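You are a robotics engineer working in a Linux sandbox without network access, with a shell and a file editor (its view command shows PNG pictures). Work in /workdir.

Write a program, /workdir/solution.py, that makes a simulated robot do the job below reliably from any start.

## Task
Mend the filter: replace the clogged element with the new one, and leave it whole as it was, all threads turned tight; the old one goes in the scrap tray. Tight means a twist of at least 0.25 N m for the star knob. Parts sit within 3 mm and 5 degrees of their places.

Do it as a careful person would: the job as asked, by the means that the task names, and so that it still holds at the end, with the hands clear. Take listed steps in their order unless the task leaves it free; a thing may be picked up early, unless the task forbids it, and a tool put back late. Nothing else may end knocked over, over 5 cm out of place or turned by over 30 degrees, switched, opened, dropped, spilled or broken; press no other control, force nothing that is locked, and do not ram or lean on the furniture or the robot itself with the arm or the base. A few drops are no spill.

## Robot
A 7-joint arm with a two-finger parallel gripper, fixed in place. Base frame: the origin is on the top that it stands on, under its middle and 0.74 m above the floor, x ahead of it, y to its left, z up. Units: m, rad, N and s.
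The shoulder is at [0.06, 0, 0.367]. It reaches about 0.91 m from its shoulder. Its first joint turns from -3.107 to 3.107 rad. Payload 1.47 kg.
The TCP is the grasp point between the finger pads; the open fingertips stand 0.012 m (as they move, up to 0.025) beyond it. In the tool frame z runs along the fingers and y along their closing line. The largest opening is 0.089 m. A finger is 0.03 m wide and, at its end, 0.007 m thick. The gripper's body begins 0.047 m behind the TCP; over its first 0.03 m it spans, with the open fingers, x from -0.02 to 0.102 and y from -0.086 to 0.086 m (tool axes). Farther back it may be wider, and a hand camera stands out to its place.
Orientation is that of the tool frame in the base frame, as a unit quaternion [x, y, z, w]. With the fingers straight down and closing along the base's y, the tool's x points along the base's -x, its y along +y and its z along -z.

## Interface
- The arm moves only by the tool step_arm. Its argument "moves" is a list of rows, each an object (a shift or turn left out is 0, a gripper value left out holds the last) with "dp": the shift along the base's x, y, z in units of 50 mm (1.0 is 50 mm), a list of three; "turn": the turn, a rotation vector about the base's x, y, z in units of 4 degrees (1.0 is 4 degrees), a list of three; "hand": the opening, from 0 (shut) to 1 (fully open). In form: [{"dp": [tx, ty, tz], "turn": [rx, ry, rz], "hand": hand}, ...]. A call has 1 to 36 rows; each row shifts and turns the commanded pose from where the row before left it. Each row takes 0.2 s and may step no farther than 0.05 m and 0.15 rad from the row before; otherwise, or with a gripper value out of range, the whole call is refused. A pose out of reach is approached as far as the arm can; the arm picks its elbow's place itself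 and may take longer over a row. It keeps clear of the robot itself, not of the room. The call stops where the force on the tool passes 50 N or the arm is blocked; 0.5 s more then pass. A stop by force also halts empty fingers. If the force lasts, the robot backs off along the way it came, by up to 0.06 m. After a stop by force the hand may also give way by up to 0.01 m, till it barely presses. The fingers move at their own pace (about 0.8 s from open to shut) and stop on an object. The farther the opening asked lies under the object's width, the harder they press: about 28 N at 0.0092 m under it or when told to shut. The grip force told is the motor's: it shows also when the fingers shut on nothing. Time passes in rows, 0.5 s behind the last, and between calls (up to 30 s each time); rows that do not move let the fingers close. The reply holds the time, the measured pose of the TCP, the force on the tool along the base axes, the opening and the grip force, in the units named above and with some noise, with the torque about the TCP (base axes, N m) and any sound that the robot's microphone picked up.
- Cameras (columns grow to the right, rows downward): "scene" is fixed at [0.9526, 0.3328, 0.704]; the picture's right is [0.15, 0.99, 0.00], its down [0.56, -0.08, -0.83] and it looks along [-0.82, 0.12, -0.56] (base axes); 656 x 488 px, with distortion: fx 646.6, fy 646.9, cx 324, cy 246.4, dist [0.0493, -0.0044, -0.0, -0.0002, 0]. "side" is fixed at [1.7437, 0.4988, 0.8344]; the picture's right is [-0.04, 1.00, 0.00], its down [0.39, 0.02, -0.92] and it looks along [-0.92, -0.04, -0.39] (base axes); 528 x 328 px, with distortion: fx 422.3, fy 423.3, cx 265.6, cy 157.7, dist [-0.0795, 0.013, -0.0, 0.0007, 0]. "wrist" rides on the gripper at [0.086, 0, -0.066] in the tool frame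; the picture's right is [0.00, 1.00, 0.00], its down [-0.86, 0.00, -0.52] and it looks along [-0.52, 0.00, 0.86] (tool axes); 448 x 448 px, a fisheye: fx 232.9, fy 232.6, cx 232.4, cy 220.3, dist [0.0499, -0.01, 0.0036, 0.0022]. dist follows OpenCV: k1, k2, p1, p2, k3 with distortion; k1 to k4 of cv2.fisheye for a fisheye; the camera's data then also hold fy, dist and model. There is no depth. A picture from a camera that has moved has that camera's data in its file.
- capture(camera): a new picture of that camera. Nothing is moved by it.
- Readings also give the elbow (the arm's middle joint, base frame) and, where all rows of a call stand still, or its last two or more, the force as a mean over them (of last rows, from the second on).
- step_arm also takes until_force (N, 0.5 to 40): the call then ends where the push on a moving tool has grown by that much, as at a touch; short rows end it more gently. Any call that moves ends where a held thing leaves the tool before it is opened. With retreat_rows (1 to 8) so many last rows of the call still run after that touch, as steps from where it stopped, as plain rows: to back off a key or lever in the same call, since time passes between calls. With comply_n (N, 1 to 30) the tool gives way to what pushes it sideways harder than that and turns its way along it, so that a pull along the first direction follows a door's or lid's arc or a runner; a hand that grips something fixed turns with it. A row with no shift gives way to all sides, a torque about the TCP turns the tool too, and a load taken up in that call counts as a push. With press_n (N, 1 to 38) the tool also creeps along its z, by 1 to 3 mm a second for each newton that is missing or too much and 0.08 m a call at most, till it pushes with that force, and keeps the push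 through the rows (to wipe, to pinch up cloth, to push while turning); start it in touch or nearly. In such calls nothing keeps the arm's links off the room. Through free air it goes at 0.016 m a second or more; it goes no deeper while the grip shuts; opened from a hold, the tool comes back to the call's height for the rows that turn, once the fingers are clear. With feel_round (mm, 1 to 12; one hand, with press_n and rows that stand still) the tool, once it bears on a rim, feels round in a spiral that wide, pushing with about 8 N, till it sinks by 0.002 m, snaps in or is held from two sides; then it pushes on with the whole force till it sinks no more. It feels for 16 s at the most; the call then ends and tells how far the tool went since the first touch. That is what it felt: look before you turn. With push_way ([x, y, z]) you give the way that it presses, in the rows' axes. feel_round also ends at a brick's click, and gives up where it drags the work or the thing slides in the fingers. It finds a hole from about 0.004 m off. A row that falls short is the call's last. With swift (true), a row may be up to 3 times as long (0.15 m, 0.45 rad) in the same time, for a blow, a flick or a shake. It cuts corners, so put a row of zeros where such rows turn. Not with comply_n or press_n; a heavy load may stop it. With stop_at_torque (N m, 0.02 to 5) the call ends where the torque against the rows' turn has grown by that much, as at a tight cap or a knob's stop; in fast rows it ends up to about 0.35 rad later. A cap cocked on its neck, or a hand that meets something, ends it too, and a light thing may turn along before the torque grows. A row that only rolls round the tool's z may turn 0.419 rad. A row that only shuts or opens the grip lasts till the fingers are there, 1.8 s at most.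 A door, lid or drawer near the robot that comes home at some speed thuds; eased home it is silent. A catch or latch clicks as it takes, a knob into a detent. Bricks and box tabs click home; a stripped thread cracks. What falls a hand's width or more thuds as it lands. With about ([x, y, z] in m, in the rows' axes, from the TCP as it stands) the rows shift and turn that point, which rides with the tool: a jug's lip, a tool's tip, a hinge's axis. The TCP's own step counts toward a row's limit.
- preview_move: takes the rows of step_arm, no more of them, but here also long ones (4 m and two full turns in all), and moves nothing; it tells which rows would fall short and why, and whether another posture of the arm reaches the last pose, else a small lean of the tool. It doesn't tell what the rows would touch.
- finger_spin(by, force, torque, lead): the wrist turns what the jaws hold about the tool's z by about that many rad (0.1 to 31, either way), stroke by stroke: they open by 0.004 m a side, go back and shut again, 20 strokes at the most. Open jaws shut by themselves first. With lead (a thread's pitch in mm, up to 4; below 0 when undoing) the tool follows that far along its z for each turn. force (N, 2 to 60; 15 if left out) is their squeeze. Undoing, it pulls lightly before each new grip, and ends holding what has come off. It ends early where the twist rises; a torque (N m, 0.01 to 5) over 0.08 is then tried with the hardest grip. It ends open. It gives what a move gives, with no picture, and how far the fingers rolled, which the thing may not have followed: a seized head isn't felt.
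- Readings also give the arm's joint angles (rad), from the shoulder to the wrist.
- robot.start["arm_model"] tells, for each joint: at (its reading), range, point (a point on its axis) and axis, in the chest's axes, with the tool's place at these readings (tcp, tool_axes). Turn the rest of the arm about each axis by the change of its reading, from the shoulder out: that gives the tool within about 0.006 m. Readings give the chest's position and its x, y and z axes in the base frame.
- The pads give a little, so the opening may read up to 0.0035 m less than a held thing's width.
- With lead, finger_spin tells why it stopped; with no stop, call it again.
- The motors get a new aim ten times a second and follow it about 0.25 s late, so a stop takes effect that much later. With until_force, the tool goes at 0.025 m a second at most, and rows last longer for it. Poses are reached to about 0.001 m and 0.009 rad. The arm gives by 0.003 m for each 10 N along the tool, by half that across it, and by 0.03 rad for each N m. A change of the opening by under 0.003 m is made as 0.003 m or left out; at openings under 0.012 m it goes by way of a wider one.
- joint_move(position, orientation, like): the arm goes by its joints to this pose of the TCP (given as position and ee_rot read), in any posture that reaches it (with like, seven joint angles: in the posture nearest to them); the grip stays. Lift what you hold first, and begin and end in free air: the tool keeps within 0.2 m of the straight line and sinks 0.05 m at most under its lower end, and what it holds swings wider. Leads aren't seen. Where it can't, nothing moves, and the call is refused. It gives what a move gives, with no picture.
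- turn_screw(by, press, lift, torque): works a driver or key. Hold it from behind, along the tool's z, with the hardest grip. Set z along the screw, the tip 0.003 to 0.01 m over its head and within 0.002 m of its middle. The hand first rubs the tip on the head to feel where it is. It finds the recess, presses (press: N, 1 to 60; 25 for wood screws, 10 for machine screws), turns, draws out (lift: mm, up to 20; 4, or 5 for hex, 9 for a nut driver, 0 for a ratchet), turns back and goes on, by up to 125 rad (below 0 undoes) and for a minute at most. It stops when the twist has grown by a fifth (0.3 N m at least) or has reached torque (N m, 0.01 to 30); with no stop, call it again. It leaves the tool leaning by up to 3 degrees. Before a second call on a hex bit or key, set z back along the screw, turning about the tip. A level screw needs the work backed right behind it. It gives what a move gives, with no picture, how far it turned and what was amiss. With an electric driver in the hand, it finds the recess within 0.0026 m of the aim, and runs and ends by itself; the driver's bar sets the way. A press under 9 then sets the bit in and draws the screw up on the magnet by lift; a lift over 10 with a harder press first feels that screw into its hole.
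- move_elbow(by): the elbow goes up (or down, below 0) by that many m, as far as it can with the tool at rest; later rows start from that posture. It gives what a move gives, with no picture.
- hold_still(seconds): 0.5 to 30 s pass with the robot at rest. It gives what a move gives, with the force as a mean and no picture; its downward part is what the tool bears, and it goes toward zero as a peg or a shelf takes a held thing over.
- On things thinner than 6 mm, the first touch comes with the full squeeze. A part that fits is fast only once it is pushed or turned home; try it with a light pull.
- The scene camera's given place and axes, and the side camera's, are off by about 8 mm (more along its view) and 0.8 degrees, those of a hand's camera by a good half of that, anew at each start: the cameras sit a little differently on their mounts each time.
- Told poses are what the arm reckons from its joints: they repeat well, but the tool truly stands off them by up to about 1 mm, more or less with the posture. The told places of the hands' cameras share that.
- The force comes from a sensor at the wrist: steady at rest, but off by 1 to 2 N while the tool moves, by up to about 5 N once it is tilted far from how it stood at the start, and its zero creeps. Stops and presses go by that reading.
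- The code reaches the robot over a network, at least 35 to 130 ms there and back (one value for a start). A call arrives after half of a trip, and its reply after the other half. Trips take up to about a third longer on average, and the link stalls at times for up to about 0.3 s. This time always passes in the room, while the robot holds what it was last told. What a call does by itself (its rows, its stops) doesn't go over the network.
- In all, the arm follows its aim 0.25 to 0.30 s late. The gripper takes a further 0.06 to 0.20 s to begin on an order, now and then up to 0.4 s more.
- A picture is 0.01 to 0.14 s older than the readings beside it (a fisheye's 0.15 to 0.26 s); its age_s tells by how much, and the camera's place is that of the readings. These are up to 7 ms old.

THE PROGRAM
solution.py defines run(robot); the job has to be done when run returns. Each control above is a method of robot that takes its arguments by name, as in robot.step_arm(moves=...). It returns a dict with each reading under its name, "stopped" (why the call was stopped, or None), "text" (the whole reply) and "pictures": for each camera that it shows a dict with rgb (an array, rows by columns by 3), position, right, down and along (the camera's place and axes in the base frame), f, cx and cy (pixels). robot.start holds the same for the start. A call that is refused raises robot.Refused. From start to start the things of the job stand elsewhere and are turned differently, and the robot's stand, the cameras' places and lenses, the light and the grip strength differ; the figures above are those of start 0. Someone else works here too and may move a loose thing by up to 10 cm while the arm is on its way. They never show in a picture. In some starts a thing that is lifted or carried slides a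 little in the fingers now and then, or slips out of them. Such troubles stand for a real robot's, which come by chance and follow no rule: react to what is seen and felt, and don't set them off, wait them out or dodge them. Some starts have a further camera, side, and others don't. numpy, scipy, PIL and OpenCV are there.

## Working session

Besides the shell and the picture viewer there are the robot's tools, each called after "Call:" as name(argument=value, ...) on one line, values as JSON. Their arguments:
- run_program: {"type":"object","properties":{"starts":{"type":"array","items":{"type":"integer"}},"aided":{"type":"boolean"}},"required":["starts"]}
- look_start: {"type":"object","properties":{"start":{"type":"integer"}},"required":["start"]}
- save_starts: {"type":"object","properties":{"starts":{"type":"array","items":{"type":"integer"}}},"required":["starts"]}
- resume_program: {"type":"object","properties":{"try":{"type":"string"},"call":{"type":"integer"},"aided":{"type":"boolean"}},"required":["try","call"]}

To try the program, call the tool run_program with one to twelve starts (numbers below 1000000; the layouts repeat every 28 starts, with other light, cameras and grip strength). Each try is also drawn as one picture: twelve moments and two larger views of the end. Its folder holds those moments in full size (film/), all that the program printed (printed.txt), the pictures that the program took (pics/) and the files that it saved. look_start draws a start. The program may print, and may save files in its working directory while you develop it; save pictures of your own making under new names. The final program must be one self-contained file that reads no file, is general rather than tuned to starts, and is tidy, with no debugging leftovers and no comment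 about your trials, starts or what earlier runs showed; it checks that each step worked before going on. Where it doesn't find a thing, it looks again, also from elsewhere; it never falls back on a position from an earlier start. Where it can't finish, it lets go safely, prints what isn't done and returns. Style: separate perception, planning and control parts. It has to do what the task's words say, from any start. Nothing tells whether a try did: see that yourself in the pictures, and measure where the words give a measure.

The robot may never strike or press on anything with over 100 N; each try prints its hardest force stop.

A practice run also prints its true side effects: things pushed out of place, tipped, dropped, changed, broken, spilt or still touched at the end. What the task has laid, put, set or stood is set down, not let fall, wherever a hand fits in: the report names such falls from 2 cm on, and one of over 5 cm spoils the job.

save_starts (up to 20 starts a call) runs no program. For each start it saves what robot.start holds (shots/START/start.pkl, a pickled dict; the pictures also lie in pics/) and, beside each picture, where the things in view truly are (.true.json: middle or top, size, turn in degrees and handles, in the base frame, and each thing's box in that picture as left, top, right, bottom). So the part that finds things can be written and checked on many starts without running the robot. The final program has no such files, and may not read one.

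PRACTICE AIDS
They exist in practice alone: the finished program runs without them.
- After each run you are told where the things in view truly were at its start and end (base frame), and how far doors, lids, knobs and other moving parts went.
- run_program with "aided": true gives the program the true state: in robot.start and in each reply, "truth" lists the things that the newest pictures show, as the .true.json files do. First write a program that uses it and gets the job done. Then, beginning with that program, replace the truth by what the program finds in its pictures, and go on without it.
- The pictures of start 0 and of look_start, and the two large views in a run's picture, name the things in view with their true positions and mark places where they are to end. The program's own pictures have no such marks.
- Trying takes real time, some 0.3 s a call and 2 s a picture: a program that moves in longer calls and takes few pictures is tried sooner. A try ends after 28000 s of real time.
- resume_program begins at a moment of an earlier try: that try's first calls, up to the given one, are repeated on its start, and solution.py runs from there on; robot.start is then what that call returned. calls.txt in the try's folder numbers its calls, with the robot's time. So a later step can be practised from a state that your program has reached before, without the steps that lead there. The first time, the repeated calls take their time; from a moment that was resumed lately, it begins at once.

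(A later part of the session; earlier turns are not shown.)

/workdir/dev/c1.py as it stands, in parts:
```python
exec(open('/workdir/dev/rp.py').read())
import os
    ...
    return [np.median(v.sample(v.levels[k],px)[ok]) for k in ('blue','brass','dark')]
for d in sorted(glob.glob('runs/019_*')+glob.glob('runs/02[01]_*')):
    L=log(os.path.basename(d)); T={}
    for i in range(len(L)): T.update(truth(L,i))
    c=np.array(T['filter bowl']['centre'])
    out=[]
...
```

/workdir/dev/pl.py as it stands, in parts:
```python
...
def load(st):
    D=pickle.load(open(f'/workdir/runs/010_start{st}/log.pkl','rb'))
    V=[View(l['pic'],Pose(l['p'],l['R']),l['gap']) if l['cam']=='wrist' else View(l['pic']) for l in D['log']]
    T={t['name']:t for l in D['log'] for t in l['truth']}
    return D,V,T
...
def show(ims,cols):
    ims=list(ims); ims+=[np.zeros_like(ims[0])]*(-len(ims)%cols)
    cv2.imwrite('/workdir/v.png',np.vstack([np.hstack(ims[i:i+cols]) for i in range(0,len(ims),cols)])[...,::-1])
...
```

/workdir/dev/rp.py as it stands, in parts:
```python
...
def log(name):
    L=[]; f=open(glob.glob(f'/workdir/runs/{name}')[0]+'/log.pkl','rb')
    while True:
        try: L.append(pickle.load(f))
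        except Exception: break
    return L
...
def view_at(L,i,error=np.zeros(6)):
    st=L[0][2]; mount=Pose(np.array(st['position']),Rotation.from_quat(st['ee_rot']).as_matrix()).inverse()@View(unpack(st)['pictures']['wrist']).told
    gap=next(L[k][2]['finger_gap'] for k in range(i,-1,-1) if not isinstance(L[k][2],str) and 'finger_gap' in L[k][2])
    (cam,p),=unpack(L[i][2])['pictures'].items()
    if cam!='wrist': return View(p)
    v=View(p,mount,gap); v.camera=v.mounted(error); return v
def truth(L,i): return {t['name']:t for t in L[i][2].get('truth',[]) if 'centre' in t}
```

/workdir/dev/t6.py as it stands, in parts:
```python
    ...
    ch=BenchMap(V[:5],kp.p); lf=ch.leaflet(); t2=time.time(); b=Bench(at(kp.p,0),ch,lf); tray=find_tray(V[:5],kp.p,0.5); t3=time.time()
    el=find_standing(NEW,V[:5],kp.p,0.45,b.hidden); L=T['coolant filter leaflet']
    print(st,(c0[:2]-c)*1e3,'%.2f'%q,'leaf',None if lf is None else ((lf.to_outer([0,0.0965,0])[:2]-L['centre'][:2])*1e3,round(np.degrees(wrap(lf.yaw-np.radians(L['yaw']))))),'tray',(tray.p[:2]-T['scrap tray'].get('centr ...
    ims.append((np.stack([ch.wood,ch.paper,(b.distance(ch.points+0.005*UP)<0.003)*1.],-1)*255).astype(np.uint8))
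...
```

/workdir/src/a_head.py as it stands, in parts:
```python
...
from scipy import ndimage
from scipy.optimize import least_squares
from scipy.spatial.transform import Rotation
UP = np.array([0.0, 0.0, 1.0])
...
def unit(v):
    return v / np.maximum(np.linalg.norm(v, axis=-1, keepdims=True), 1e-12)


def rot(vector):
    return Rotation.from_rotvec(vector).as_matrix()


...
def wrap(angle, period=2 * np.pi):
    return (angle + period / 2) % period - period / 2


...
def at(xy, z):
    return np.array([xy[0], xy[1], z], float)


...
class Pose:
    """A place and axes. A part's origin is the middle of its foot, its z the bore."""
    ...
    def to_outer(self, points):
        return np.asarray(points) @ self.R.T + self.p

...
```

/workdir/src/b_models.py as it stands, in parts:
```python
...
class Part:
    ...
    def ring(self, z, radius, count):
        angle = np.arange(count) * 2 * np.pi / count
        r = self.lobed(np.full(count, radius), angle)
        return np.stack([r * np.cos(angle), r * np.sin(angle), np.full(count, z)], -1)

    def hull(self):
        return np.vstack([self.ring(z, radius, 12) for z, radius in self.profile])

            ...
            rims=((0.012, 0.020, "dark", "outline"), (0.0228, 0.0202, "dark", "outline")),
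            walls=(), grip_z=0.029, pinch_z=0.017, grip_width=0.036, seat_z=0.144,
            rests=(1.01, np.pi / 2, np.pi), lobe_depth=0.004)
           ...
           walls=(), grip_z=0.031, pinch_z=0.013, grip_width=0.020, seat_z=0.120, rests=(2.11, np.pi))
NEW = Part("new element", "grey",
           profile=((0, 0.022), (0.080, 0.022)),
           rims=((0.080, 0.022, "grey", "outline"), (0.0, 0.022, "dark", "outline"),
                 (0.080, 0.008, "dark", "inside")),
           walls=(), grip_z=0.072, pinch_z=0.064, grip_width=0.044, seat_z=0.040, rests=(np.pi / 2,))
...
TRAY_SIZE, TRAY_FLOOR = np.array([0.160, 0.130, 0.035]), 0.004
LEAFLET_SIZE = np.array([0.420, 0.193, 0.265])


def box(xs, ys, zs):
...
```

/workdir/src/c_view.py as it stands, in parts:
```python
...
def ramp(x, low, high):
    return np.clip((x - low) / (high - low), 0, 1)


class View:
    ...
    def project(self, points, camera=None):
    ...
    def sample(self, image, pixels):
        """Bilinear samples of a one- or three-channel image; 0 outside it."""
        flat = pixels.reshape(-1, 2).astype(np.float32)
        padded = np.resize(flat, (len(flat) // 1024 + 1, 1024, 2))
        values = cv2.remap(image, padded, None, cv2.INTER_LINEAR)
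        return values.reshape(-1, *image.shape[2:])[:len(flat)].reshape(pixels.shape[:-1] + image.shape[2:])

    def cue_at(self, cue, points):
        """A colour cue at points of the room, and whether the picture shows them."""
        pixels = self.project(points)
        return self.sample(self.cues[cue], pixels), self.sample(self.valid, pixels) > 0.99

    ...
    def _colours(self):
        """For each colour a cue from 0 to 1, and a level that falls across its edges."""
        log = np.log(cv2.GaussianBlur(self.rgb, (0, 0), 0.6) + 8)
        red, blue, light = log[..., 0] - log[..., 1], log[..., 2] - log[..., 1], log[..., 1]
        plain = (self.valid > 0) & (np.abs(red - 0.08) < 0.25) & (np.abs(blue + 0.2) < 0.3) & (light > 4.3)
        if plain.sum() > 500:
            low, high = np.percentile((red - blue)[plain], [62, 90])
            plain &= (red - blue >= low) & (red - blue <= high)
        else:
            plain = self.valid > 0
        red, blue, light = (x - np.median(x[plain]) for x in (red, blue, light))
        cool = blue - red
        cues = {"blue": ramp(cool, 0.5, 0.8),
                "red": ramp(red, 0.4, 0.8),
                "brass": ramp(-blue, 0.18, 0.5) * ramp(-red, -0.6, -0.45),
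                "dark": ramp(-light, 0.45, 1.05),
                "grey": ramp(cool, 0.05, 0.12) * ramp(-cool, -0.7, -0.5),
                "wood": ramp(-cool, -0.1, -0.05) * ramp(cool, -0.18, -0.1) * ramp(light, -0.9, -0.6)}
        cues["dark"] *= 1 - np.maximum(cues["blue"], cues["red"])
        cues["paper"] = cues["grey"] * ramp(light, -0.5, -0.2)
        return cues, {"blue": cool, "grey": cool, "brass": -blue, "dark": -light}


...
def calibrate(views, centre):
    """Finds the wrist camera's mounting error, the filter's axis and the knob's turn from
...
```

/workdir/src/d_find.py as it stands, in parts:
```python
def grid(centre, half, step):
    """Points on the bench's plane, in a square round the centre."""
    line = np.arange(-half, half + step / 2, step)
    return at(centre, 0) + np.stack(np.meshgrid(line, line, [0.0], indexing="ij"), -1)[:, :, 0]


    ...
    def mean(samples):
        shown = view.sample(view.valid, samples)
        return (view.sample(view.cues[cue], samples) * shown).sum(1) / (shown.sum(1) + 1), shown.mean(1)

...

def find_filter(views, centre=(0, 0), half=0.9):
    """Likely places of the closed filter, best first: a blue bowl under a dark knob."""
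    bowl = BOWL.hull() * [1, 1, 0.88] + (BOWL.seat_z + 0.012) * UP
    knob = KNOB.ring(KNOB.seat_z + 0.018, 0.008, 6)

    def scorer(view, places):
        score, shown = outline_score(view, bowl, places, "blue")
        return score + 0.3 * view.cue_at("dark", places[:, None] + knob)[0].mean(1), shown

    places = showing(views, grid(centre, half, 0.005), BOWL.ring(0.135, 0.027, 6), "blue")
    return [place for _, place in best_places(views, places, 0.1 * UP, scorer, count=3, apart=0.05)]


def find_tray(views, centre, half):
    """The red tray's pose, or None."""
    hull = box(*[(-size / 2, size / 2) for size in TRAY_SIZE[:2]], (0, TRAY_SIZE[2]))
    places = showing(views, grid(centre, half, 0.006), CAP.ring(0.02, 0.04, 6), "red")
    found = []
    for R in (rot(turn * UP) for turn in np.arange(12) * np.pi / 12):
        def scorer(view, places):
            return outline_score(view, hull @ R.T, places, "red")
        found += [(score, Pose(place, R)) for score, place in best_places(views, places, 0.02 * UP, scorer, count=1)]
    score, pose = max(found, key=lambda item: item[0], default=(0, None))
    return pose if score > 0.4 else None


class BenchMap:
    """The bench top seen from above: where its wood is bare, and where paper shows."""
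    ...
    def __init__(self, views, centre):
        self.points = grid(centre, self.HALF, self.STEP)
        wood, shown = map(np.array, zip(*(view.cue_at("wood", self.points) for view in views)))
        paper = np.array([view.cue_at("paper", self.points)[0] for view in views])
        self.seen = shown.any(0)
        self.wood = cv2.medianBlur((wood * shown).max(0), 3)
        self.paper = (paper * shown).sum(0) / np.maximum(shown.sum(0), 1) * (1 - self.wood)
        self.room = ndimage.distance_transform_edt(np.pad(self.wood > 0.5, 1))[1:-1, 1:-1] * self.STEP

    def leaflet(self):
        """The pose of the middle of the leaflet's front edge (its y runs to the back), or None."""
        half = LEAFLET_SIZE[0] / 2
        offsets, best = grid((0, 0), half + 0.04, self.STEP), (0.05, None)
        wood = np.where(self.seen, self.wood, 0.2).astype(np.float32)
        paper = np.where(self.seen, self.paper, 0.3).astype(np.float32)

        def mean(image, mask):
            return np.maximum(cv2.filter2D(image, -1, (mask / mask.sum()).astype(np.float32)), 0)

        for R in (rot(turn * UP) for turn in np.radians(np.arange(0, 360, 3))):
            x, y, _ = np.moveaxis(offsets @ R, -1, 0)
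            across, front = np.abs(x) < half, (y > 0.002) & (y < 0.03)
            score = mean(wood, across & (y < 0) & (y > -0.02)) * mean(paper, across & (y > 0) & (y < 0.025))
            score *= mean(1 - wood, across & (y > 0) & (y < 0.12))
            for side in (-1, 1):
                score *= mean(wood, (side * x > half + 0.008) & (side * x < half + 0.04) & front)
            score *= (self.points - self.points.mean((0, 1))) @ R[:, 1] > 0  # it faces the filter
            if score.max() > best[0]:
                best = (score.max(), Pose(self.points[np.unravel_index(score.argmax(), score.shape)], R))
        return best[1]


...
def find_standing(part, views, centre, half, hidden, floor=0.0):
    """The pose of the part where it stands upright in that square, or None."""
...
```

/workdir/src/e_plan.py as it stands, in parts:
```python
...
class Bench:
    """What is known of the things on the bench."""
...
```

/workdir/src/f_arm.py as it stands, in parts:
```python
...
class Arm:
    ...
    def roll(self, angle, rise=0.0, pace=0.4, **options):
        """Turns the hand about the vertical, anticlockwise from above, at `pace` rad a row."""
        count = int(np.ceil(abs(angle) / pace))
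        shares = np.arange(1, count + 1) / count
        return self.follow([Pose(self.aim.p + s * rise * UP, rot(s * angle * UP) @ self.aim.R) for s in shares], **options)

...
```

```bash
cd /workdir && cat > dev/c2.py <<'E'
exec(open('/workdir/dev/rp.py').read())
import os
ims=[]
def lv(v,pts):
    px=v.project(pts); ok=v.sample(v.valid,px)>0.99
    if ok.sum()<3: return np.full(3,np.nan)
    return np.array([np.median(v.sample(v.levels[k],px)[ok]) for k in ('blue','brass','dark')])
R={}
for d in sorted(glob.glob('runs/019_*')+glob.glob('runs/02[01]_*')):
    L=log(os.path.basename(d)); T={}
    for i in range(len(L)): T.update(truth(L,i))
    c=np.array(T['filter bowl']['centre']); n=np.array(T['new element']['centre'])
    for i in range(len(L)):
        if L[i][0]=='capture' and i<12:
            v=view_at(L,i); cam=L[i][1]['camera']
            if cam=='side': continue
            if cam=='scene' and i==1:
                p=v.project(at(c,0.1)); M=np.array([[2,0,110-2*p[0]],[0,2,110-2*p[1]]])
                im=cv2.warpAffine(v.rgb.astype(np.uint8),M,(220,220)); cv2.putText(im,d[-2:],(2,14),0,0.5,(255,255,0)); ims.append(im)
            R.setdefault((cam,'newtop'),[]).append(lv(v,at(n,0.08)+NEW.ring(0,0.015,8)))
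            R.setdefault((cam,'knob'),[]).append(lv(v,at(c,0.167)+NEW.ring(0,0.008,8)))
            if 'scrap tray' in T:
                t=np.array(T['scrap tray']['centre']); px=v.project(at(t,0.004)+NEW.ring(0,0.03,8))
                if (v.sample(v.valid,px)>.99).all(): R.setdefault((cam,'tray'),[]).append([np.median(v.sample(v.cues['red'],px)),0,0])
            if 'coolant filter leaflet' in T:
                t=T['coolant filter leaflet']; R.setdefault((cam,'paper'),[]).append(lv(v,np.array(t['centre'])+NEW.ring(0,0.05,20)))
for k,x in R.items(): print(k,np.nanpercentile(x,[0,5,50,95,100],axis=0).T.round(2).tolist())
show(ims,7)
E
python3 dev/c2.py
```

```text
('scene', 'newtop') [[-0.4, -0.01, 0.17, 0.21, 0.23], [-0.17, -0.16, -0.14, -0.01, 0.01], [0.02, 0.07, 0.28, 0.39, 1.1]]
('scene', 'knob') [[-0.05, 0.02, 0.22, 0.44, 0.65], [-0.43, -0.3, -0.17, -0.02, 0.03], [0.08, 0.22, 1.17, 1.24, 1.25]]
('scene', 'tray') [[1.0, 1.0, 1.0, 1.0, 1.0], [0.0, 0.0, 0.0, 0.0, 0.0], [0.0, 0.0, 0.0, 0.0, 0.0]]
('scene', 'paper') [[0.14, 0.14, 0.15, 0.16, 0.16], [-0.12, -0.12, -0.11, -0.1, -0.1], [-0.18, -0.18, -0.09, 0.09, 0.13]]
('wrist', 'newtop') [[0.09, 0.18, 0.23, 0.28, 0.38], [-0.24, -0.19, -0.17, -0.13, -0.06], [-0.47, -0.33, -0.02, 0.29, 0.34]]
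('wrist', 'knob') [[0.21, 0.22, 0.23, 0.25, 0.26], [-0.2, -0.19, -0.17, -0.16, -0.16], [0.55, 0.68, 1.03, 1.24, 1.28]]
('wrist', 'tray') [[1.0, 1.0, 1.0, 1.0, 1.0], [0.0, 0.0, 0.0, 0.0, 0.0], [0.0, 0.0, 0.0, 0.0, 0.0]]
('wrist', 'paper') [[0.11, 0.13, 0.15, 0.16, 0.17], [-0.12, -0.12, -0.11, -0.09, -0.08], [-0.23, -0.16, -0.03, 0.25, 0.36]]
```

View /workdir/v.png

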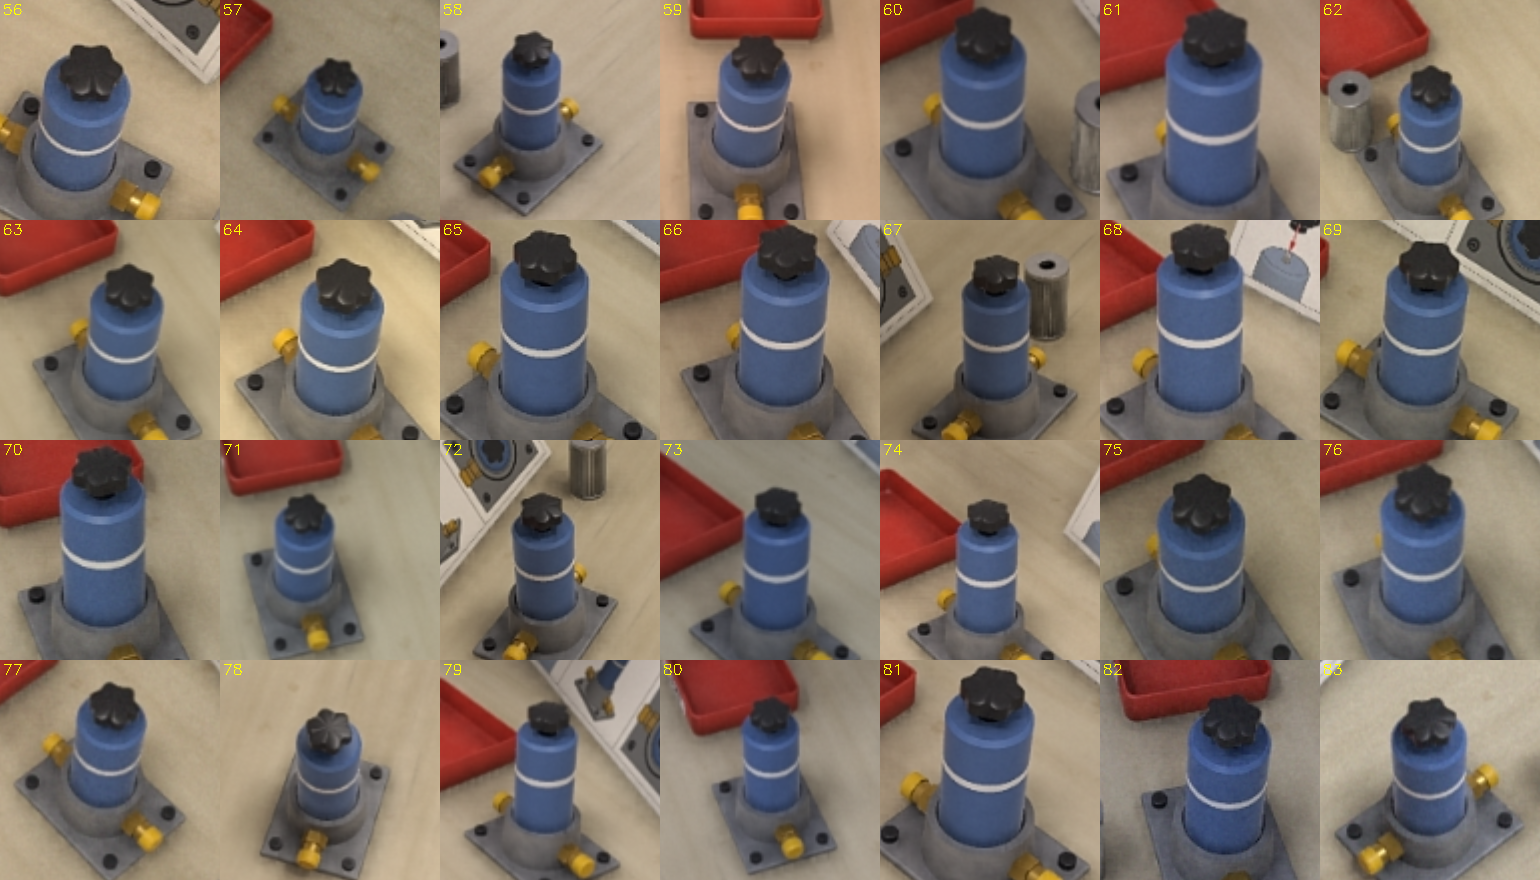

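```bash
cd /workdir && python3 - <<'E'
s=open('src/c_view.py').read()
s=s.replace('ramp(cool, 0.5, 0.8)','ramp(cool, 0.36, 0.58)').replace('ramp(-cool, -0.7, -0.5)','ramp(-cool, -0.5, -0.36)')
open('src/c_view.py','w').write(s)
s=open('src/d_find.py').read()
s=s.replace('(mask / mask.sum()).astype(np.float32)), 0)','(mask / mask.sum()).astype(np.float32),\n                                           borderType=cv2.BORDER_CONSTANT), 0)')
open('src/d_find.py','w').write(s)
E
cat > dev/sv.py <<'E'
# survey data cache: S=[dict(name,T,scene(View pics),high,low,error,knob)]
exec(open('/workdir/dev/rp.py').read())
import os
def surveys(pats=('019_*','02[01]_*','012_*','011_start2')):
    for d in sorted(sum((glob.glob('/workdir/runs/'+p) for p in pats),[])):
        name=os.path.basename(d); L=log(name)[:22]
        if len(L)<20: continue
        T={}
        for i in range(len(L)): T.update(truth(L,i))
        caps=[i for i in range(len(L)) if L[i][0]=='capture']
        W=[i for i in caps if L[i][1]['camera']=='wrist'][:8]; Sc=[i for i in caps if L[i][1]['camera']=='scene']
        f=f'/tmp/cal_{name}.pkl'
        if not os.path.exists(f):
            V=[view_at(L,i) for i in W]; pl=find_filter([view_at(L,Sc[0])])[0]; pl=find_filter(V[:4],pl,0.1)[0]
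            e,k,sh=calibrate(V,pl); pickle.dump((e,k.p,k.R,sh),open(f,'wb'))
        e,p,R,sh=pickle.load(open(f,'rb'))
        V=[view_at(L,i,e) for i in W]
        yield dict(name=name,T=T,scene0=view_at(L,Sc[0]),scene=view_at(L,Sc[1]),high=V[:4],low=V[4:],error=e,knob=Pose(p,R),share=sh)
E
cat > dev/c3.py <<'E'
exec(open('/workdir/dev/sv.py').read())
for s in surveys():
    T=s['T']; k=s['knob']; V=s['high']+[s['scene']]
    t0=time.time(); chart=BenchMap(V,k.p); lf=chart.leaflet(); t1=time.time()
    b=Bench(at(k.p,0),chart,lf); tr=find_tray(V,k.p,0.5); t2=time.time(); n=find_standing(NEW,V,k.p,0.45,b.hidden); t3=time.time()
    tl=T.get('coolant filter leaflet')
    le=None if lf is None else ((lf.to_outer([0,0.193/2,0])-tl['centre'])[:2]*1e3, round(float(wrap(np.degrees(lf.yaw)-tl['yaw'],180))))
    print(s['name'][4:],'%.2f'%s['share'],(k.p-T['star knob']['centre'])[:2]*1e3,'leaf',le,'d=%.2f'%np.linalg.norm((k.p-tl['centre'])[:2]),'tray',None if tr is None else ((tr.p-T['scrap tray']['centre'])[:2]*1e3).round(),'new',None if n is None else ((n.p-T['new element']['centre'])[:2]*1e3).round(1),'%.1f %.1f %.1f'%(t1-t0,t2-t1,t3-t2))
E
python3 dev/c3.py
```

```text
Traceback (most recent call last):
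  File "/workdir/dev/c3.py", line 2, in <module>
    for s in surveys():
             ~~~~~~~^^
  File "<string>", line 6, in surveys
  File "<string>", line 7, in log
FileNotFoundError: [Errno 2] No such file or directory: '/workdir/runs/011_start2/log.pkl'
```

```bash
cd /workdir && sed -i "s/,'011_start2'//" dev/sv.py && python3 dev/c3.py
```

```text
start1 0.72 [-0.33 -0.81] leaf (array([2.64, 6.1 ]), 1) d=0.39 tray [2. 5.] new [-1.1 -0.5] 1.7 0.2 0.6
start5 0.75 [ 0.23 -0.64] leaf (array([2.8 , 0.07]), -1) d=0.32 tray [-5.  1.] new [-3.  -4.7] 1.7 0.2 0.8
start8 0.75 [0.98 0.36] leaf (array([-10.09,   1.09]), 1) d=0.29 tray [-0.  1.] new [0.8 0. ] 1.9 0.2 0.9
start56 0.67 [-0.36 -0.46] leaf (array([-17.17,  -6.47]), 0) d=0.31 tray [ -6. -10.] new [-0.8  1.6] 2.1 0.2 0.8
start57 0.74 [0.36 0.33] leaf (array([7.67, 7.23]), -2) d=0.39 tray [2. 0.] new [-1.7  1.1] 1.9 0.2 0.6
start58 0.74 [1.32 0.91] leaf (array([2.71, 4.97]), 1) d=0.38 tray [9. 7.] new [0.7 0.3] 1.6 0.3 0.7
start59 0.78 [ 0.63 -0.38] leaf (array([-21.95,  -4.29]), 0) d=0.35 tray [-3. -4.] new [-1.9  0. ] 2.0 0.2 0.6
start60 0.73 [-0.78 -0.79] leaf (array([9.19, 9.13]), -1) d=0.26 tray [ 7. 11.] new [-2.5 -3.9] 2.1 0.3 0.8
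start61 0.77 [ 1.14 -0.68] leaf (array([-1.28,  5.03]), -1) d=0.32 tray [-4. -5.] new [ 0.6 -0.5] 2.1 0.3 0.8
start62 0.72 [-0.44  0.31] leaf (array([-3.17,  2.3 ]), 0) d=0.32 tray [ -7. -10.] new [-1.6  0.8] 1.7 0.2 0.9
start63 0.77 [ 0.46 -0.11] leaf (array([11.17, -2.54]), -3) d=0.29 tray [ 2. 14.] new [ 0.  -1.9] 2.0 0.2 0.9
start64 0.78 [1.33 0.3 ] leaf (array([-1.66,  0.03]), -2) d=0.29 tray [0. 1.] new [ 0.8 -1.6] 1.8 0.2 0.9
start65 0.73 [-0.18  0.47] leaf (array([2.79, 7.39]), -1) d=0.29 tray [ 8. 12.] new [0.1 0.8] 1.9 0.2 0.6
start66 0.72 [-1.19  0.7 ] leaf (array([-10.76,   3.42]), -3) d=0.23 tray [-13.  -4.] new [-1.8 -0. ] 1.9 0.3 0.7
start67 0.79 [-0.71  0.57] leaf (array([-1.34,  0.62]), 1) d=0.27 tray [1. 1.] new [1.1 1.4] 2.0 0.3 0.9
start68 0.79 [-1.14  0.86] leaf (array([-3.41,  9.93]), 0) d=0.27 tray [-11.   3.] new [-2.1  0.3] 1.8 0.2 0.7
start69 0.72 [0.03 1.09] leaf (array([12.75,  8.02]), -2) d=0.28 tray [14.  1.] new [2.6 1.1] 1.8 0.2 0.7
start70 0.75 [ 1.19 -0.09] leaf (array([-4.78, -8.18]), 1) d=0.37 tray [  7. -10.] new [ 0.7 -1. ] 1.7 0.2 0.6
start71 0.68 [-1.31 -0.09] leaf (array([4.08, 6.97]), 0) d=0.34 tray [-5.  6.] new [-0.6  0.6] 1.8 0.2 0.6
start72 0.77 [ 1.58 -0.96] leaf (array([-1.66,  1.81]), -2) d=0.23 tray [  2. -13.] new [4.  2.5] 1.8 0.2 0.8
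start73 0.77 [ 0.33 -1.01] leaf (array([-0.74,  3.54]), 0) d=0.34 tray [ 2. -5.] new [ 0.5 -3. ] 1.8 0.3 0.8
start74 0.73 [ 0.86 -0.45] leaf (array([1.93, 0.27]), -1) d=0.28 tray [ 2. -4.] new [1.1 0.4] 1.8 0.3 0.7
start75 0.78 [-0.97 -0.38] leaf (array([-2.  ,  1.71]), -3) d=0.31 tray [1. 6.] new [-3.2 -3.6] 1.9 0.2 0.7
start76 0.69 [0.85 1.22] leaf (array([-4.42,  8.21]), -1) d=0.27 tray [-3.  3.] new [1.2 0.5] 1.8 0.2 0.8
start77 0.73 [0.51 0.44] leaf (array([-28.52,  24.65]), 1) d=0.35 tray [-15.   2.] new [-0.2  1.9] 1.8 0.3 0.7
start79 0.69 [-0.93  0.56] leaf (array([-15.18,  -5.87]), 1) d=0.30 tray [-2. -9.] new [-3.9  5.4] 1.9 0.2 0.8
start80 0.74 [ 0.43 -1.89] leaf (array([-2.85, 14.18]), -2) d=0.32 tray [-4. 13.] new [-0.2 -3.6] 1.9 0.2 0.8
start81 0.71 [ 0.39 -0.6 ] leaf (array([-0.54, 20.12]), -1) d=0.34 tray [ 2. 14.] new [-1.3 -2. ] 1.8 0.2 0.8
start82 0.79 [-0.49 -0.54] leaf (array([-11.73,   7.69]), -2) d=0.40 tray [-7.  0.] new [0.4 1.1] 1.8 0.2 0.7
start83 0.69 [-0.6   0.85] leaf (array([-11.59,   3.66]), 3) d=0.29 tray [ 5. -3.] new [-5.5  7.5] 1.7 0.2 0.8
```

```bash
cd /workdir && cat > dev/c4.py <<'E'
exec(open('/workdir/dev/sv.py').read())
ims=[]
for s in surveys(('021_start77','019_start59','021_start81')):
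    T=s['T']; k=s['knob']; V=s['high']+[s['scene']]
    lf=BenchMap(V,k.p).leaflet(); tl=T['coolant filter leaflet']; print(tl)
    R=rot((lf.yaw-np.radians(wrap(np.degrees(lf.yaw)-tl['yaw'],180)))*UP); tp=Pose(at(tl['centre'],0)-R[:,1]*0.193/2,R)
    out=[]
    for v in V:
        im=v.rgb.astype(np.uint8).copy(); n=0
        for P,col in((lf,(255,0,0)),(tp,(0,255,0))):
            c=np.array([[-.21,0,0],[.21,0,0],[.21,.135,.265],[-.21,.135,.265],[-.21,0,0]])
            pts=np.vstack([np.linspace(a,b,30) for a,b in zip(c,c[1:])]); px=v.project(P.to_outer(pts)); n=(v.sample(v.valid,px)>.9).sum()
            for p in px: cv2.circle(im,tuple(np.round(p).astype(int)),1,col,-1)
        out.append((n+1000*(not v.fisheye),cv2.resize(im,(448,448))))
    ims+=[x[1] for x in sorted(out,key=lambda x:-x[0])[:3]]
show(ims,3)
E
python3 dev/c4.py
```

```text
{'name': 'coolant filter leaflet', 'centre': [0.468, 0.404, 0.133], 'size': [0.42, 0.193, 0.265], 'yaw': 21.0, 'tilt': 0, 'foot_top_z': [0.0, 0.265]}
{'name': 'coolant filter leaflet', 'centre': [0.429, 0.554, 0.133], 'size': [0.42, 0.193, 0.265], 'yaw': -16.0, 'tilt': 0, 'foot_top_z': [0.0, 0.265]}
{'name': 'coolant filter leaflet', 'centre': [0.61, 0.09, 0.133], 'size': [0.42, 0.193, 0.265], 'yaw': -53.0, 'tilt': 0, 'foot_top_z': [0.0, 0.265]}
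```

View /workdir/v.png

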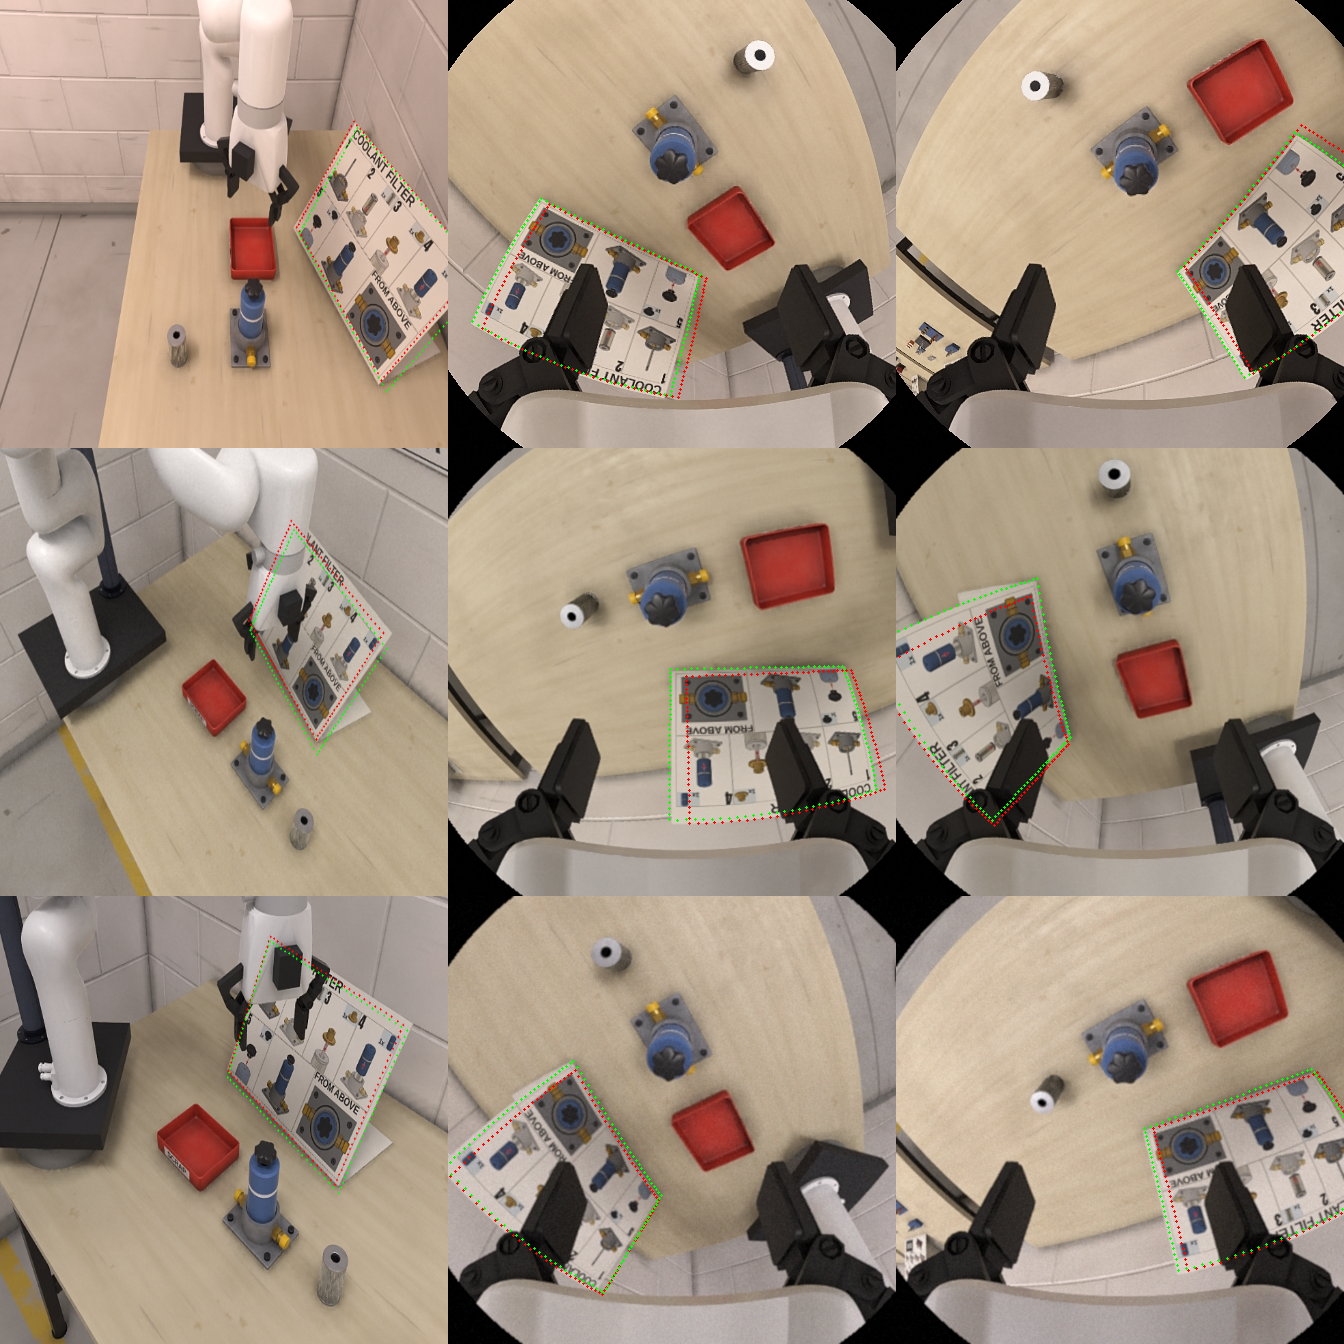

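```bash
cd /workdir && sed -i "s/V=s\['high'\]+\[s\['scene'\]\]/V=s['high']/" dev/c3.py && python3 dev/c3.py | cut -c1-130
```

```text
start1 0.72 [-0.33 -0.81] leaf (array([2.64, 6.1 ]), 1) d=0.39 tray [-4. 11.] new [-1.1 -0.5] 1.5 0.1 0.5
start5 0.75 [ 0.23 -0.64] leaf (array([7.8 , 0.07]), -1) d=0.32 tray [-5.  1.] new [-3.  -4.7] 1.8 0.2 0.6
start8 0.75 [0.98 0.36] leaf (array([-2.02,  0.09]), -2) d=0.29 tray [-0. -5.] new [0.8 0. ] 1.9 0.2 0.6
start56 0.67 [-0.36 -0.46] leaf (array([-12.17,  -1.47]), 0) d=0.31 tray [-6.  2.] new [-0.8  1.6] 1.9 0.2 0.6
start57 0.74 [0.36 0.33] leaf (array([ 2.67, -2.77]), -2) d=0.39 tray [2. 0.] new [-1.7  1.1] 1.8 0.2 0.6
start58 0.74 [1.32 0.91] leaf (array([2.71, 4.97]), 1) d=0.38 tray [ 9. 13.] new [0.7 0.3] 1.8 0.2 0.5
start59 0.78 [ 0.63 -0.38] leaf (array([3.05, 5.71]), 0) d=0.35 tray [-9.  8.] new [-1.9  0. ] 1.8 0.2 0.5
start60 0.73 [-0.78 -0.79] leaf (array([ -6.47, -15.88]), -4) d=0.26 tray [13.  5.] new [-2.5 -3.9] 1.7 0.2 0.5
start61 0.77 [ 1.14 -0.68] leaf (array([-1.28,  5.03]), -1) d=0.32 tray [-4. -5.] new [ 0.6 -0.5] 1.8 0.2 0.7
start62 0.72 [-0.44  0.31] leaf (array([-3.17,  2.3 ]), 0) d=0.32 tray [-13.  -4.] new [-1.6  0.8] 1.8 0.2 0.7
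start63 0.77 [ 0.46 -0.11] leaf (array([ 6.17, -7.54]), -3) d=0.29 tray [ 2. 14.] new [ 0.  -1.9] 1.8 0.2 0.6
start64 0.78 [1.33 0.3 ] leaf (array([-1.66,  0.03]), -2) d=0.29 tray [-12.   1.] new [ 0.8 -1.6] 1.7 0.1 0.6
start65 0.73 [-0.18  0.47] leaf (array([2.79, 2.39]), -1) d=0.29 tray [-4.  0.] new [0.1 0.7] 1.7 0.1 0.4
start66 0.72 [-1.19  0.7 ] leaf (array([ 0.57, -0.06]), 0) d=0.23 tray [ -7. -10.] new [-1.8 -0. ] 1.6 0.1 0.4
start67 0.79 [-0.71  0.57] leaf (array([-1.34, 10.62]), 1) d=0.27 tray [ 1. 13.] new [1.1 1.4] 1.8 0.2 0.6
start68 0.79 [-1.14  0.86] leaf (array([ 1.59, -0.07]), 0) d=0.27 tray [-11.   3.] new [-2.1  0.2] 1.8 0.2 0.6
start69 0.72 [0.03 1.09] leaf (array([7.75, 3.02]), -2) d=0.28 tray [14.  1.] new [2.6 1.1] 1.9 0.2 0.6
start70 0.75 [ 1.19 -0.09] leaf (array([-0.18,  1.86]), -2) d=0.37 tray [ -5. -10.] new [ 0.6 -1. ] 1.7 0.2 0.5
start71 0.68 [-1.31 -0.09] leaf (array([ 4.08, -3.03]), 0) d=0.34 tray [7. 6.] new [-0.6  0.6] 1.7 0.2 0.5
start72 0.77 [ 1.58 -0.96] leaf (array([-1.66,  6.81]), -2) d=0.23 tray [ 2. -7.] new [4.  2.5] 1.7 0.1 0.5
start73 0.77 [ 0.33 -1.01] leaf (array([-0.74,  3.54]), 0) d=0.34 tray [-4.  1.] new [ 0.5 -3. ] 1.4 0.1 0.6
start74 0.73 [ 0.86 -0.45] leaf (array([1.93, 0.27]), -1) d=0.28 tray [-10.   8.] new [1.1 0.4] 1.7 0.2 0.6
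start75 0.78 [-0.97 -0.38] leaf (array([-2.  , -8.29]), -3) d=0.31 tray [13.  6.] new [-3.2 -3.6] 1.7 0.2 0.5
start76 0.69 [0.85 1.22] leaf (array([ 5.58, -1.79]), -1) d=0.27 tray [-3.  3.] new [1.2 0.5] 1.7 0.2 0.5
start77 0.73 [0.51 0.44] leaf (array([-8.52,  4.65]), 1) d=0.35 tray [-9. -4.] new [-0.2  1.9] 1.7 0.1 0.5
start79 0.69 [-0.93  0.56] leaf (array([-15.18, -10.87]), 1) d=0.30 tray [-2. -9.] new [-3.9  5.3] 1.7 0.1 0.5
start80 0.74 [ 0.43 -1.89] leaf (array([ 12.15, -10.82]), -2) d=0.32 tray [-4.  1.] new [-0.2 -3.6] 1.7 0.2 0.6
start81 0.71 [ 0.39 -0.6 ] leaf (array([4.46, 5.12]), -1) d=0.34 tray [2. 2.] new [-1.3 -2. ] 1.5 0.1 0.6
start82 0.79 [-0.49 -0.54] leaf (array([-10.21, -10.97]), 1) d=0.40 tray [-13.  -6.] new [0.4 1.1] 1.8 0.2 0.7
start83 0.69 [-0.6   0.85] leaf (array([-11.59,  -1.34]), 3) d=0.29 tray [ 5. -3.] new [-5.5  7.5] 1.8 0.2 0.7
```

```bash
cd /workdir && cat runs/012_start5/notes.txt | cut -c1-150 | grep -v tight | tail -42; python3 - <<'E'
exec(open('/workdir/dev/rp.py').read())
L=log('012_start5')
for i in range(len(L)):
    if L[i][0]=='capture' and L[i][1]['camera']=='wrist':
        v=view_at(L,i); lg=np.log(cv2.GaussianBlur(v.rgb,(0,0),0.6)+8)
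        print(i,'%.2f %.2f %.2f'%((lg[...,2]-lg[...,0]-v.levels['blue']).mean(),(lg[...,1]-lg[...,2]-v.levels['brass']).mean(),(lg[...,1]+v.levels['dark']).mean()),end=' | ')
E
```

```text
123 195.0 grip clogged element [-0.0930 -0.7206 0.6420] [-0.0000 -0.3325 0.0000] 0.817
126 203.2 grip clogged element [-3.39 -0.80 2.03] [0.00 -2.11 -0.00] 0.772
128 206.6 stand clogged element True [0.0000 0.0000 -0.0003]
132 212.9 hover new element [0.0028 0.0037 -0.0000]
134 214.8 near [0.0002 -0.0003 0.0000] 0.858
137 218.7 round [-0.0002 -0.0001 0.0000] 0.825
139 220.6 grip new element [-0.0078 -0.5539 0.3337] [-0.0000 -0.5982 -0.0000] 0.871
141 223.6 grip new element [-3.69 -0.73 1.76] [0.00 -1.96 0.00] 0.785
145 233.3 seat new element True [0.0007 -0.0001 0.0001]
150 238.9 hover brass cap [-0.0004 -0.0011 0.0001]
152 240.8 near [0.0006 -0.0000 0.0000] 0.933
157 247.2 round [0.0001 0.0000 0.0000] 0.846
159 248.8 grip brass cap [-1.40 -0.56 2.05] [-0.0000 -0.9133 0.0000] 0.800
161 251.8 grip brass cap [-1.51 -0.56 1.93] [0.00 -1.56 -0.00] 0.786
163 256.0 seat brass cap True [0.0004 0.0004 0.0002]
168 260.9 hover filter bowl [-0.0011 -0.0007 -0.0004]
170 262.8 near [0.0003 -0.0005 0.0000] 0.875
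175 269.2 round [0.0000 0.0003 0.0000] 0.880
177 271.3 grip filter bowl [0.4849 -0.5103 0.3244] [0.0000 0.6019 0.0000] 0.809
179 274.3 grip filter bowl [-0.5536 -0.4558 0.3764] [0.0000 -0.1419 -0.0000] 0.898
183 284.1 seat filter bowl True [0.0003 0.0008 0.0004]
188 289.4 hover star knob [-0.0012 0.0004 -0.0001]
190 291.4 near [0.0002 0.0001 0.0000] 0.700
195 297.9 round [0.0005 -0.0006 0.0000] 0.683
197 299.5 grip star knob [4.11 -0.17 -2.76] [0.00 2.49 -0.19] 0.711
199 305.1 grip star knob [2.24 -0.45 -1.33] [-0.00 0.49 1.00] 0.745
202 308.9 knob down [0.4461 -0.2619 0.1531]
204 313.0 do 0 True [0.4462 -0.2619 0.1816] 0.040 [1.40 3.90 3.60] [0.0600 -0.1000 0.0000]
205 314.0 not caught
209 322.4 do 1 True [0.4465 -0.2617 0.1815] 0.040 [4.70 3.00 0.80] [0.0800 -0.1700 -0.0100]
210 323.5 not caught
214 331.8 do 2 True [0.4472 -0.2617 0.1818] 0.040 [4.50 3.40 3.40] [0.0700 -0.1600 0.0000]
220 342.3 do 3 True [0.4467 -0.2615 0.1809] 0.040 [-1.70 2.10 0.30] [-0.0600 -0.0600 0.0000]
224 351.1 do 4 True [0.4466 -0.2617 0.1800] 0.040 [-3.10 2.60 3.40] [-0.0600 -0.0500 0.0300]
228 360.4 do 5 True [0.4463 -0.2618 0.1787] 0.040 [-2.00 2.80 0.70] [-0.0500 -0.0600 0.0200]
233 378.4 do 6 True [0.4468 -0.2617 0.1777] 0.040 [-1.00 2.70 -0.30] [-0.0300 -0.0700 0.0200]
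238 395.6 do 7 True [0.4468 -0.2616 0.1776] 0.040 [-1.60 3.10 0.00] [-0.0800 -0.0900 0.0300]
243 413.6 do 8 True [0.4460 -0.2619 0.1777] 0.040 [-0.80 3.50 -0.10] [-0.0800 -0.0600 0.0300]
248 431.6 do 9 True [0.4464 -0.2616 0.1777] 0.040 [-1.10 3.00 0.00] [-0.0300 -0.0800 0.0300]
253 449.5 do 10 True [0.4466 -0.2616 0.1777] 0.040 [-0.50 3.30 -0.20] [-0.0600 -0.0400 0.0200]
258 467.4 do 11 True [0.4463 -0.2616 0.1774] 0.040 [-1.20 3.60 0.00] [-0.0900 -0.0900 0.0600]
262 474.4 do 12 False [0.4456 -0.2624 0.1787] 0.040 [-1.00 0.80 0.00] [-0.0500 -0.0700 -0.1300]
5 -0.24 0.16 5.25 | 7 -0.24 0.17 5.18 | 9 -0.23 0.16 5.24 | 11 -0.23 0.16 5.25 | 15 -0.24 0.17 5.14 | 17 -0.25 0.17 5.07 | 19 -0.24 0.17 5.25 | 21 -0.24 0.17 5.19 | 28 -0.24 0.17 5.19 | 80 -0.24 0.17 5.18 | 86 -0.24 0.17 5.26 | 92 -0.24 0.17 5.24 | 95 -0.24 0.17 5.25 | 101 -0.24 0.17 5.11 | 107 -0.24 0.17 5.18 | 110 -0.24 0.17 5.17 | 116 -0.24 0.17 5.09 | 123 -0.25 0.18 5.08 | 126 -0.26 0.18 5.09 | 132 -0.24 0.17 5.23 | 134 -0.24 0.17 5.17 | 137 -0.24 0.17 5.19 | 139 -0.24 0.17 5.20 | 141 -0.23 0.16 5.21 | 148 -0.24 0.17 5.26 | 150 -0.24 0.17 5.19 | 152 -0.24 0.17 5.28 | 157 -0.24 0.17 5.08 | 159 -0.24 0.17 5.18 | 161 -0.24 0.17 5.21 | 166 -0.24 0.17 5.19 | 168 -0.24 0.17 5.18 | 170 -0.24 0.17 5.28 | 175 -0.24 0.17 5.24 | 177 -0.24 0.17 5.22 | 179 -0.23 0.16 5.26 | 186 -0.24 0.17 5.21 | 188 -0.24 0.17 5.23 | 190 -0.24 0.17 5.19 | 195 -0.24 0.17 5.18 | 197 -0.24 0.17 5.20 | 199 -0.24 0.17 4.98 | 
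```

```bash
cd /workdir && python3 - <<'E'
s=open('src/d_find.py').read()
s=s.replace('''def find_filter(views, centre=(0, 0), half=0.9):
    """Likely places of the closed filter, best first: a blue bowl under a dark knob."""''','''def snap(pose, corners, views, cue, sign=1):
    """Slides and turns the pose on the bench till the cue (times the sign) falls most
    across the sides of a flat polygon, given by its corners."""
    ends = np.roll(corners, -1, 0)
    points = corners + np.linspace(0.05, 0.95, 14)[:, None, None] * (ends - corners)
    outward = unit((corners + ends) / 2 - corners.mean(0)) * np.array([0.002, 0.005, 0.012])[:, None, None, None]

    def moved(x):
        return pose @ Pose(at(0.01 * x, 0), rot(0.04 * x[2] * UP))

    def cost(x):
        total = 0.0
        for view in views:
            (inner, shown), (outer, also) = (view.cue_at(cue, moved(x).to_outer(points + side * outward)) for side in (-1, 1))
            total += sign * ((outer - inner) * shown * also).sum()
        return total

    return moved(minimize(cost, np.zeros(3), method="Nelder-Mead",
                          options={"initial_simplex": np.eye(4, 3), "xatol": 0.03, "fatol": 1, "maxfev": 150}).x)


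def find_filter(views, centre=(0, 0), half=0.9, least=0.3):
    """Likely places of the closed filter, best first: a blue bowl under a dark knob."""''')
s=s.replace('''    return [place for _, place in best_places(views, places, 0.1 * UP, scorer, count=3, apart=0.05)]''','''    return [place for score, place in best_places(views, places, 0.1 * UP, scorer, count=3, apart=0.05) if score > least]''')
s=s.replace('''    return pose if score > 0.4 else None
''','''    return snap(pose, hull[[1, 3, 7, 5]], views, "red") if score > 0.4 else None
''')
s=s.replace('''        self.points = grid(centre, self.HALF, self.STEP)
''','''        self.views, self.points = views, grid(centre, self.HALF, self.STEP)
''')
s=s.replace('''        return best[1]
''','''        return best[1] and snap(best[1], LEAFLET_FACE, self.views, "wood", -1)
''')
open('src/d_find.py','w').write(s)
s=open('src/a_head.py').read()
s=s.replace('import least_squares','import least_squares, minimize')
open('src/a_head.py','w').write(s)
s=open('src/b_models.py').read()
s=s.replace('''LEAFLET_SIZE = np.array([0.420, 0.193, 0.265])
''','''LEAFLET_SIZE = np.array([0.420, 0.193, 0.265])
LEAFLET_FACE = np.array([[-0.21, 0, 0], [0.21, 0, 0], [0.21, 0.135, 0.265], [-0.21, 0.135, 0.265]])
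''')
s=s.replace('grip_width=0.036','grip_width=0.039')
open('src/b_models.py','w').write(s)
E
cat > dev/c3.py <<'E'
exec(open('/workdir/dev/sv.py').read())
def fs(views,centre=(0,0),half=.9):
    global best_places
    old=best_places; out=[]
    def bp(*a,**k): r=old(*a,**k); out.extend(r); return r
    best_places=bp; find_filter(views,centre,half); best_places=old
    return ['%.2f%s'%(sc,'*' if np.linalg.norm((p-k.p)[:2])<0.045 else '') for sc,p in out]
for s in surveys():
    T=s['T']; k=s['knob']; V=s['high']
    t0=time.time(); chart=BenchMap(V,k.p); lf=chart.leaflet(); t1=time.time()
    b=Bench(at(k.p,0),chart,lf); tr=find_tray(V,k.p,0.5); t2=time.time()
    tl=T.get('coolant filter leaflet')
    le=None if lf is None else (((lf.to_outer([0,0.193/2,0])-tl['centre'])[:2]*1e3).round(), round(float(wrap(np.degrees(lf.yaw)-tl['yaw'],180))))
    print(s['name'][9:],'leaf',*le,'tray',None if tr is None else (((tr.p-T['scrap tray']['centre'])[:2]*1e3).round()),round(float(wrap(np.degrees(tr.yaw)-T['scrap tray']['yaw'],180))),*fs([s['scene0']]),'|',*fs(V,k.p,.45))
E
python3 dev/c3.py
```

```text
1 leaf [ 1. -2.] 1 tray [ 1. -4.] 0 0.87* 0.26 0.22 | 0.57* 0.30 0.20
5 leaf [ 9. -4.] -1 tray [7. 1.] -1 0.84* 0.26 0.20 | 0.57* 0.28 0.25
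8 leaf [-1.  2.] 0 tray [2. 2.] 0 0.91* 0.27 0.27 | 0.59* 0.19 0.17
56 leaf [-3.  0.] 1 tray [3. 2.] 0 0.80* 0.28 0.21 | 0.58* 0.24 0.17
57 leaf [ 4. -8.] 0 tray [ 5. -4.] -1 0.85* 0.30 0.19 | 0.55* 0.31 0.22
58 leaf [4. 0.] 0 tray [ 3. -2.] 0 0.83* 0.26 0.23 | 0.55* 0.28 0.20
59 leaf [3. 4.] -1 tray [3. 2.] 0 0.83* 0.23 0.22* | 0.57* 0.28 0.17
60 leaf [ -4. -11.] -3 tray [ 9. -5.] -2 0.85* 0.28 0.27 | 0.57* 0.16 0.15
61 leaf [1. 1.] 1 tray [ 3. -4.] 0 0.91* 0.25 0.23 | 0.57* 0.28 0.27
62 leaf [-1.  4.] 0 tray [0. 5.] -1 0.83* 0.25 0.19 | 0.59* 0.27 0.20
63 leaf [ 4. -1.] -1 tray [ 5. -1.] -1 0.84* 0.29 0.24 | 0.56* 0.15 0.14
64 leaf [0. 4.] -1 tray [1. 4.] -1 0.84* 0.30 0.27 | 0.57* 0.24 0.22
65 leaf [1. 2.] 0 tray [-0. -3.] 0 0.87* 0.29 0.24 | 0.58* 0.28 0.18
66 leaf [-2.  1.] 0 tray [2. 2.] 0 0.92* 0.24 0.23 | 0.55* 0.19 0.15
67 leaf [0. 3.] 0 tray [-3. -2.] 1 0.93* 0.35 0.30 | 0.57* 0.27 0.27
68 leaf [0. 2.] 0 tray [ 1. -2.] 0 0.95* 0.39 0.26 | 0.57* 0.35 0.12
69 leaf [-0. -3.] 0 tray [ 0. -4.] 0 0.88* 0.25 0.22 | 0.55* 0.20
70 leaf [-1. -3.] 0 tray [2. 4.] 0 0.90* 0.32 0.25 | 0.57* 0.22 0.19
71 leaf [ 1. -2.] 0 tray [ 0. -4.] 0 0.85* 0.30 0.25 | 0.61* 0.28 0.19
72 leaf [-1.  2.] -1 tray [-4. -1.] -1 0.86* 0.40 0.36 | 0.52* 0.18 0.12
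73 leaf [ 4. -3.] 0 tray [ 5. -4.] 0 0.95* 0.28 0.27 | 0.61* 0.27 0.24
74 leaf [2. 2.] 0 tray [ 3. -3.] 0 0.94* 0.42 0.24 | 0.66* 0.23 0.16
75 leaf [ 1. -9.] -2 tray [ 5. -5.] -1 0.87* 0.27 0.19 | 0.56* 0.35 0.17
76 leaf [2. 1.] 0 tray [ 5. -1.] 0 0.84* 0.29 0.27 | 0.57* 0.29 0.14
77 leaf [-3.  1.] 1 tray [ 3. -1.] 0 0.86* 0.25 0.19* | 0.58* 0.22 0.17
79 leaf [-5. -3.] 2 tray [3. 0.] 1 0.92* 0.40 0.27 | 0.56* 0.21 0.15
80 leaf [ 2. -3.] 0 tray [ 5. -3.] -1 0.92* 0.24* 0.18 | 0.56* 0.23 0.13
81 leaf [ 7. -2.] 0 tray [7. 0.] -1 0.90* 0.28 0.24 | 0.56* 0.23 0.19
82 leaf [-5. -4.] 1 tray [ 3. -0.] 1 0.86* 0.22 0.20 | 0.63* 0.27 0.27
83 leaf [-16.  -7.] 3 tray [ 8. -4.] 3 0.83* 0.26 0.22 | 0.55* 0.20 0.16
```

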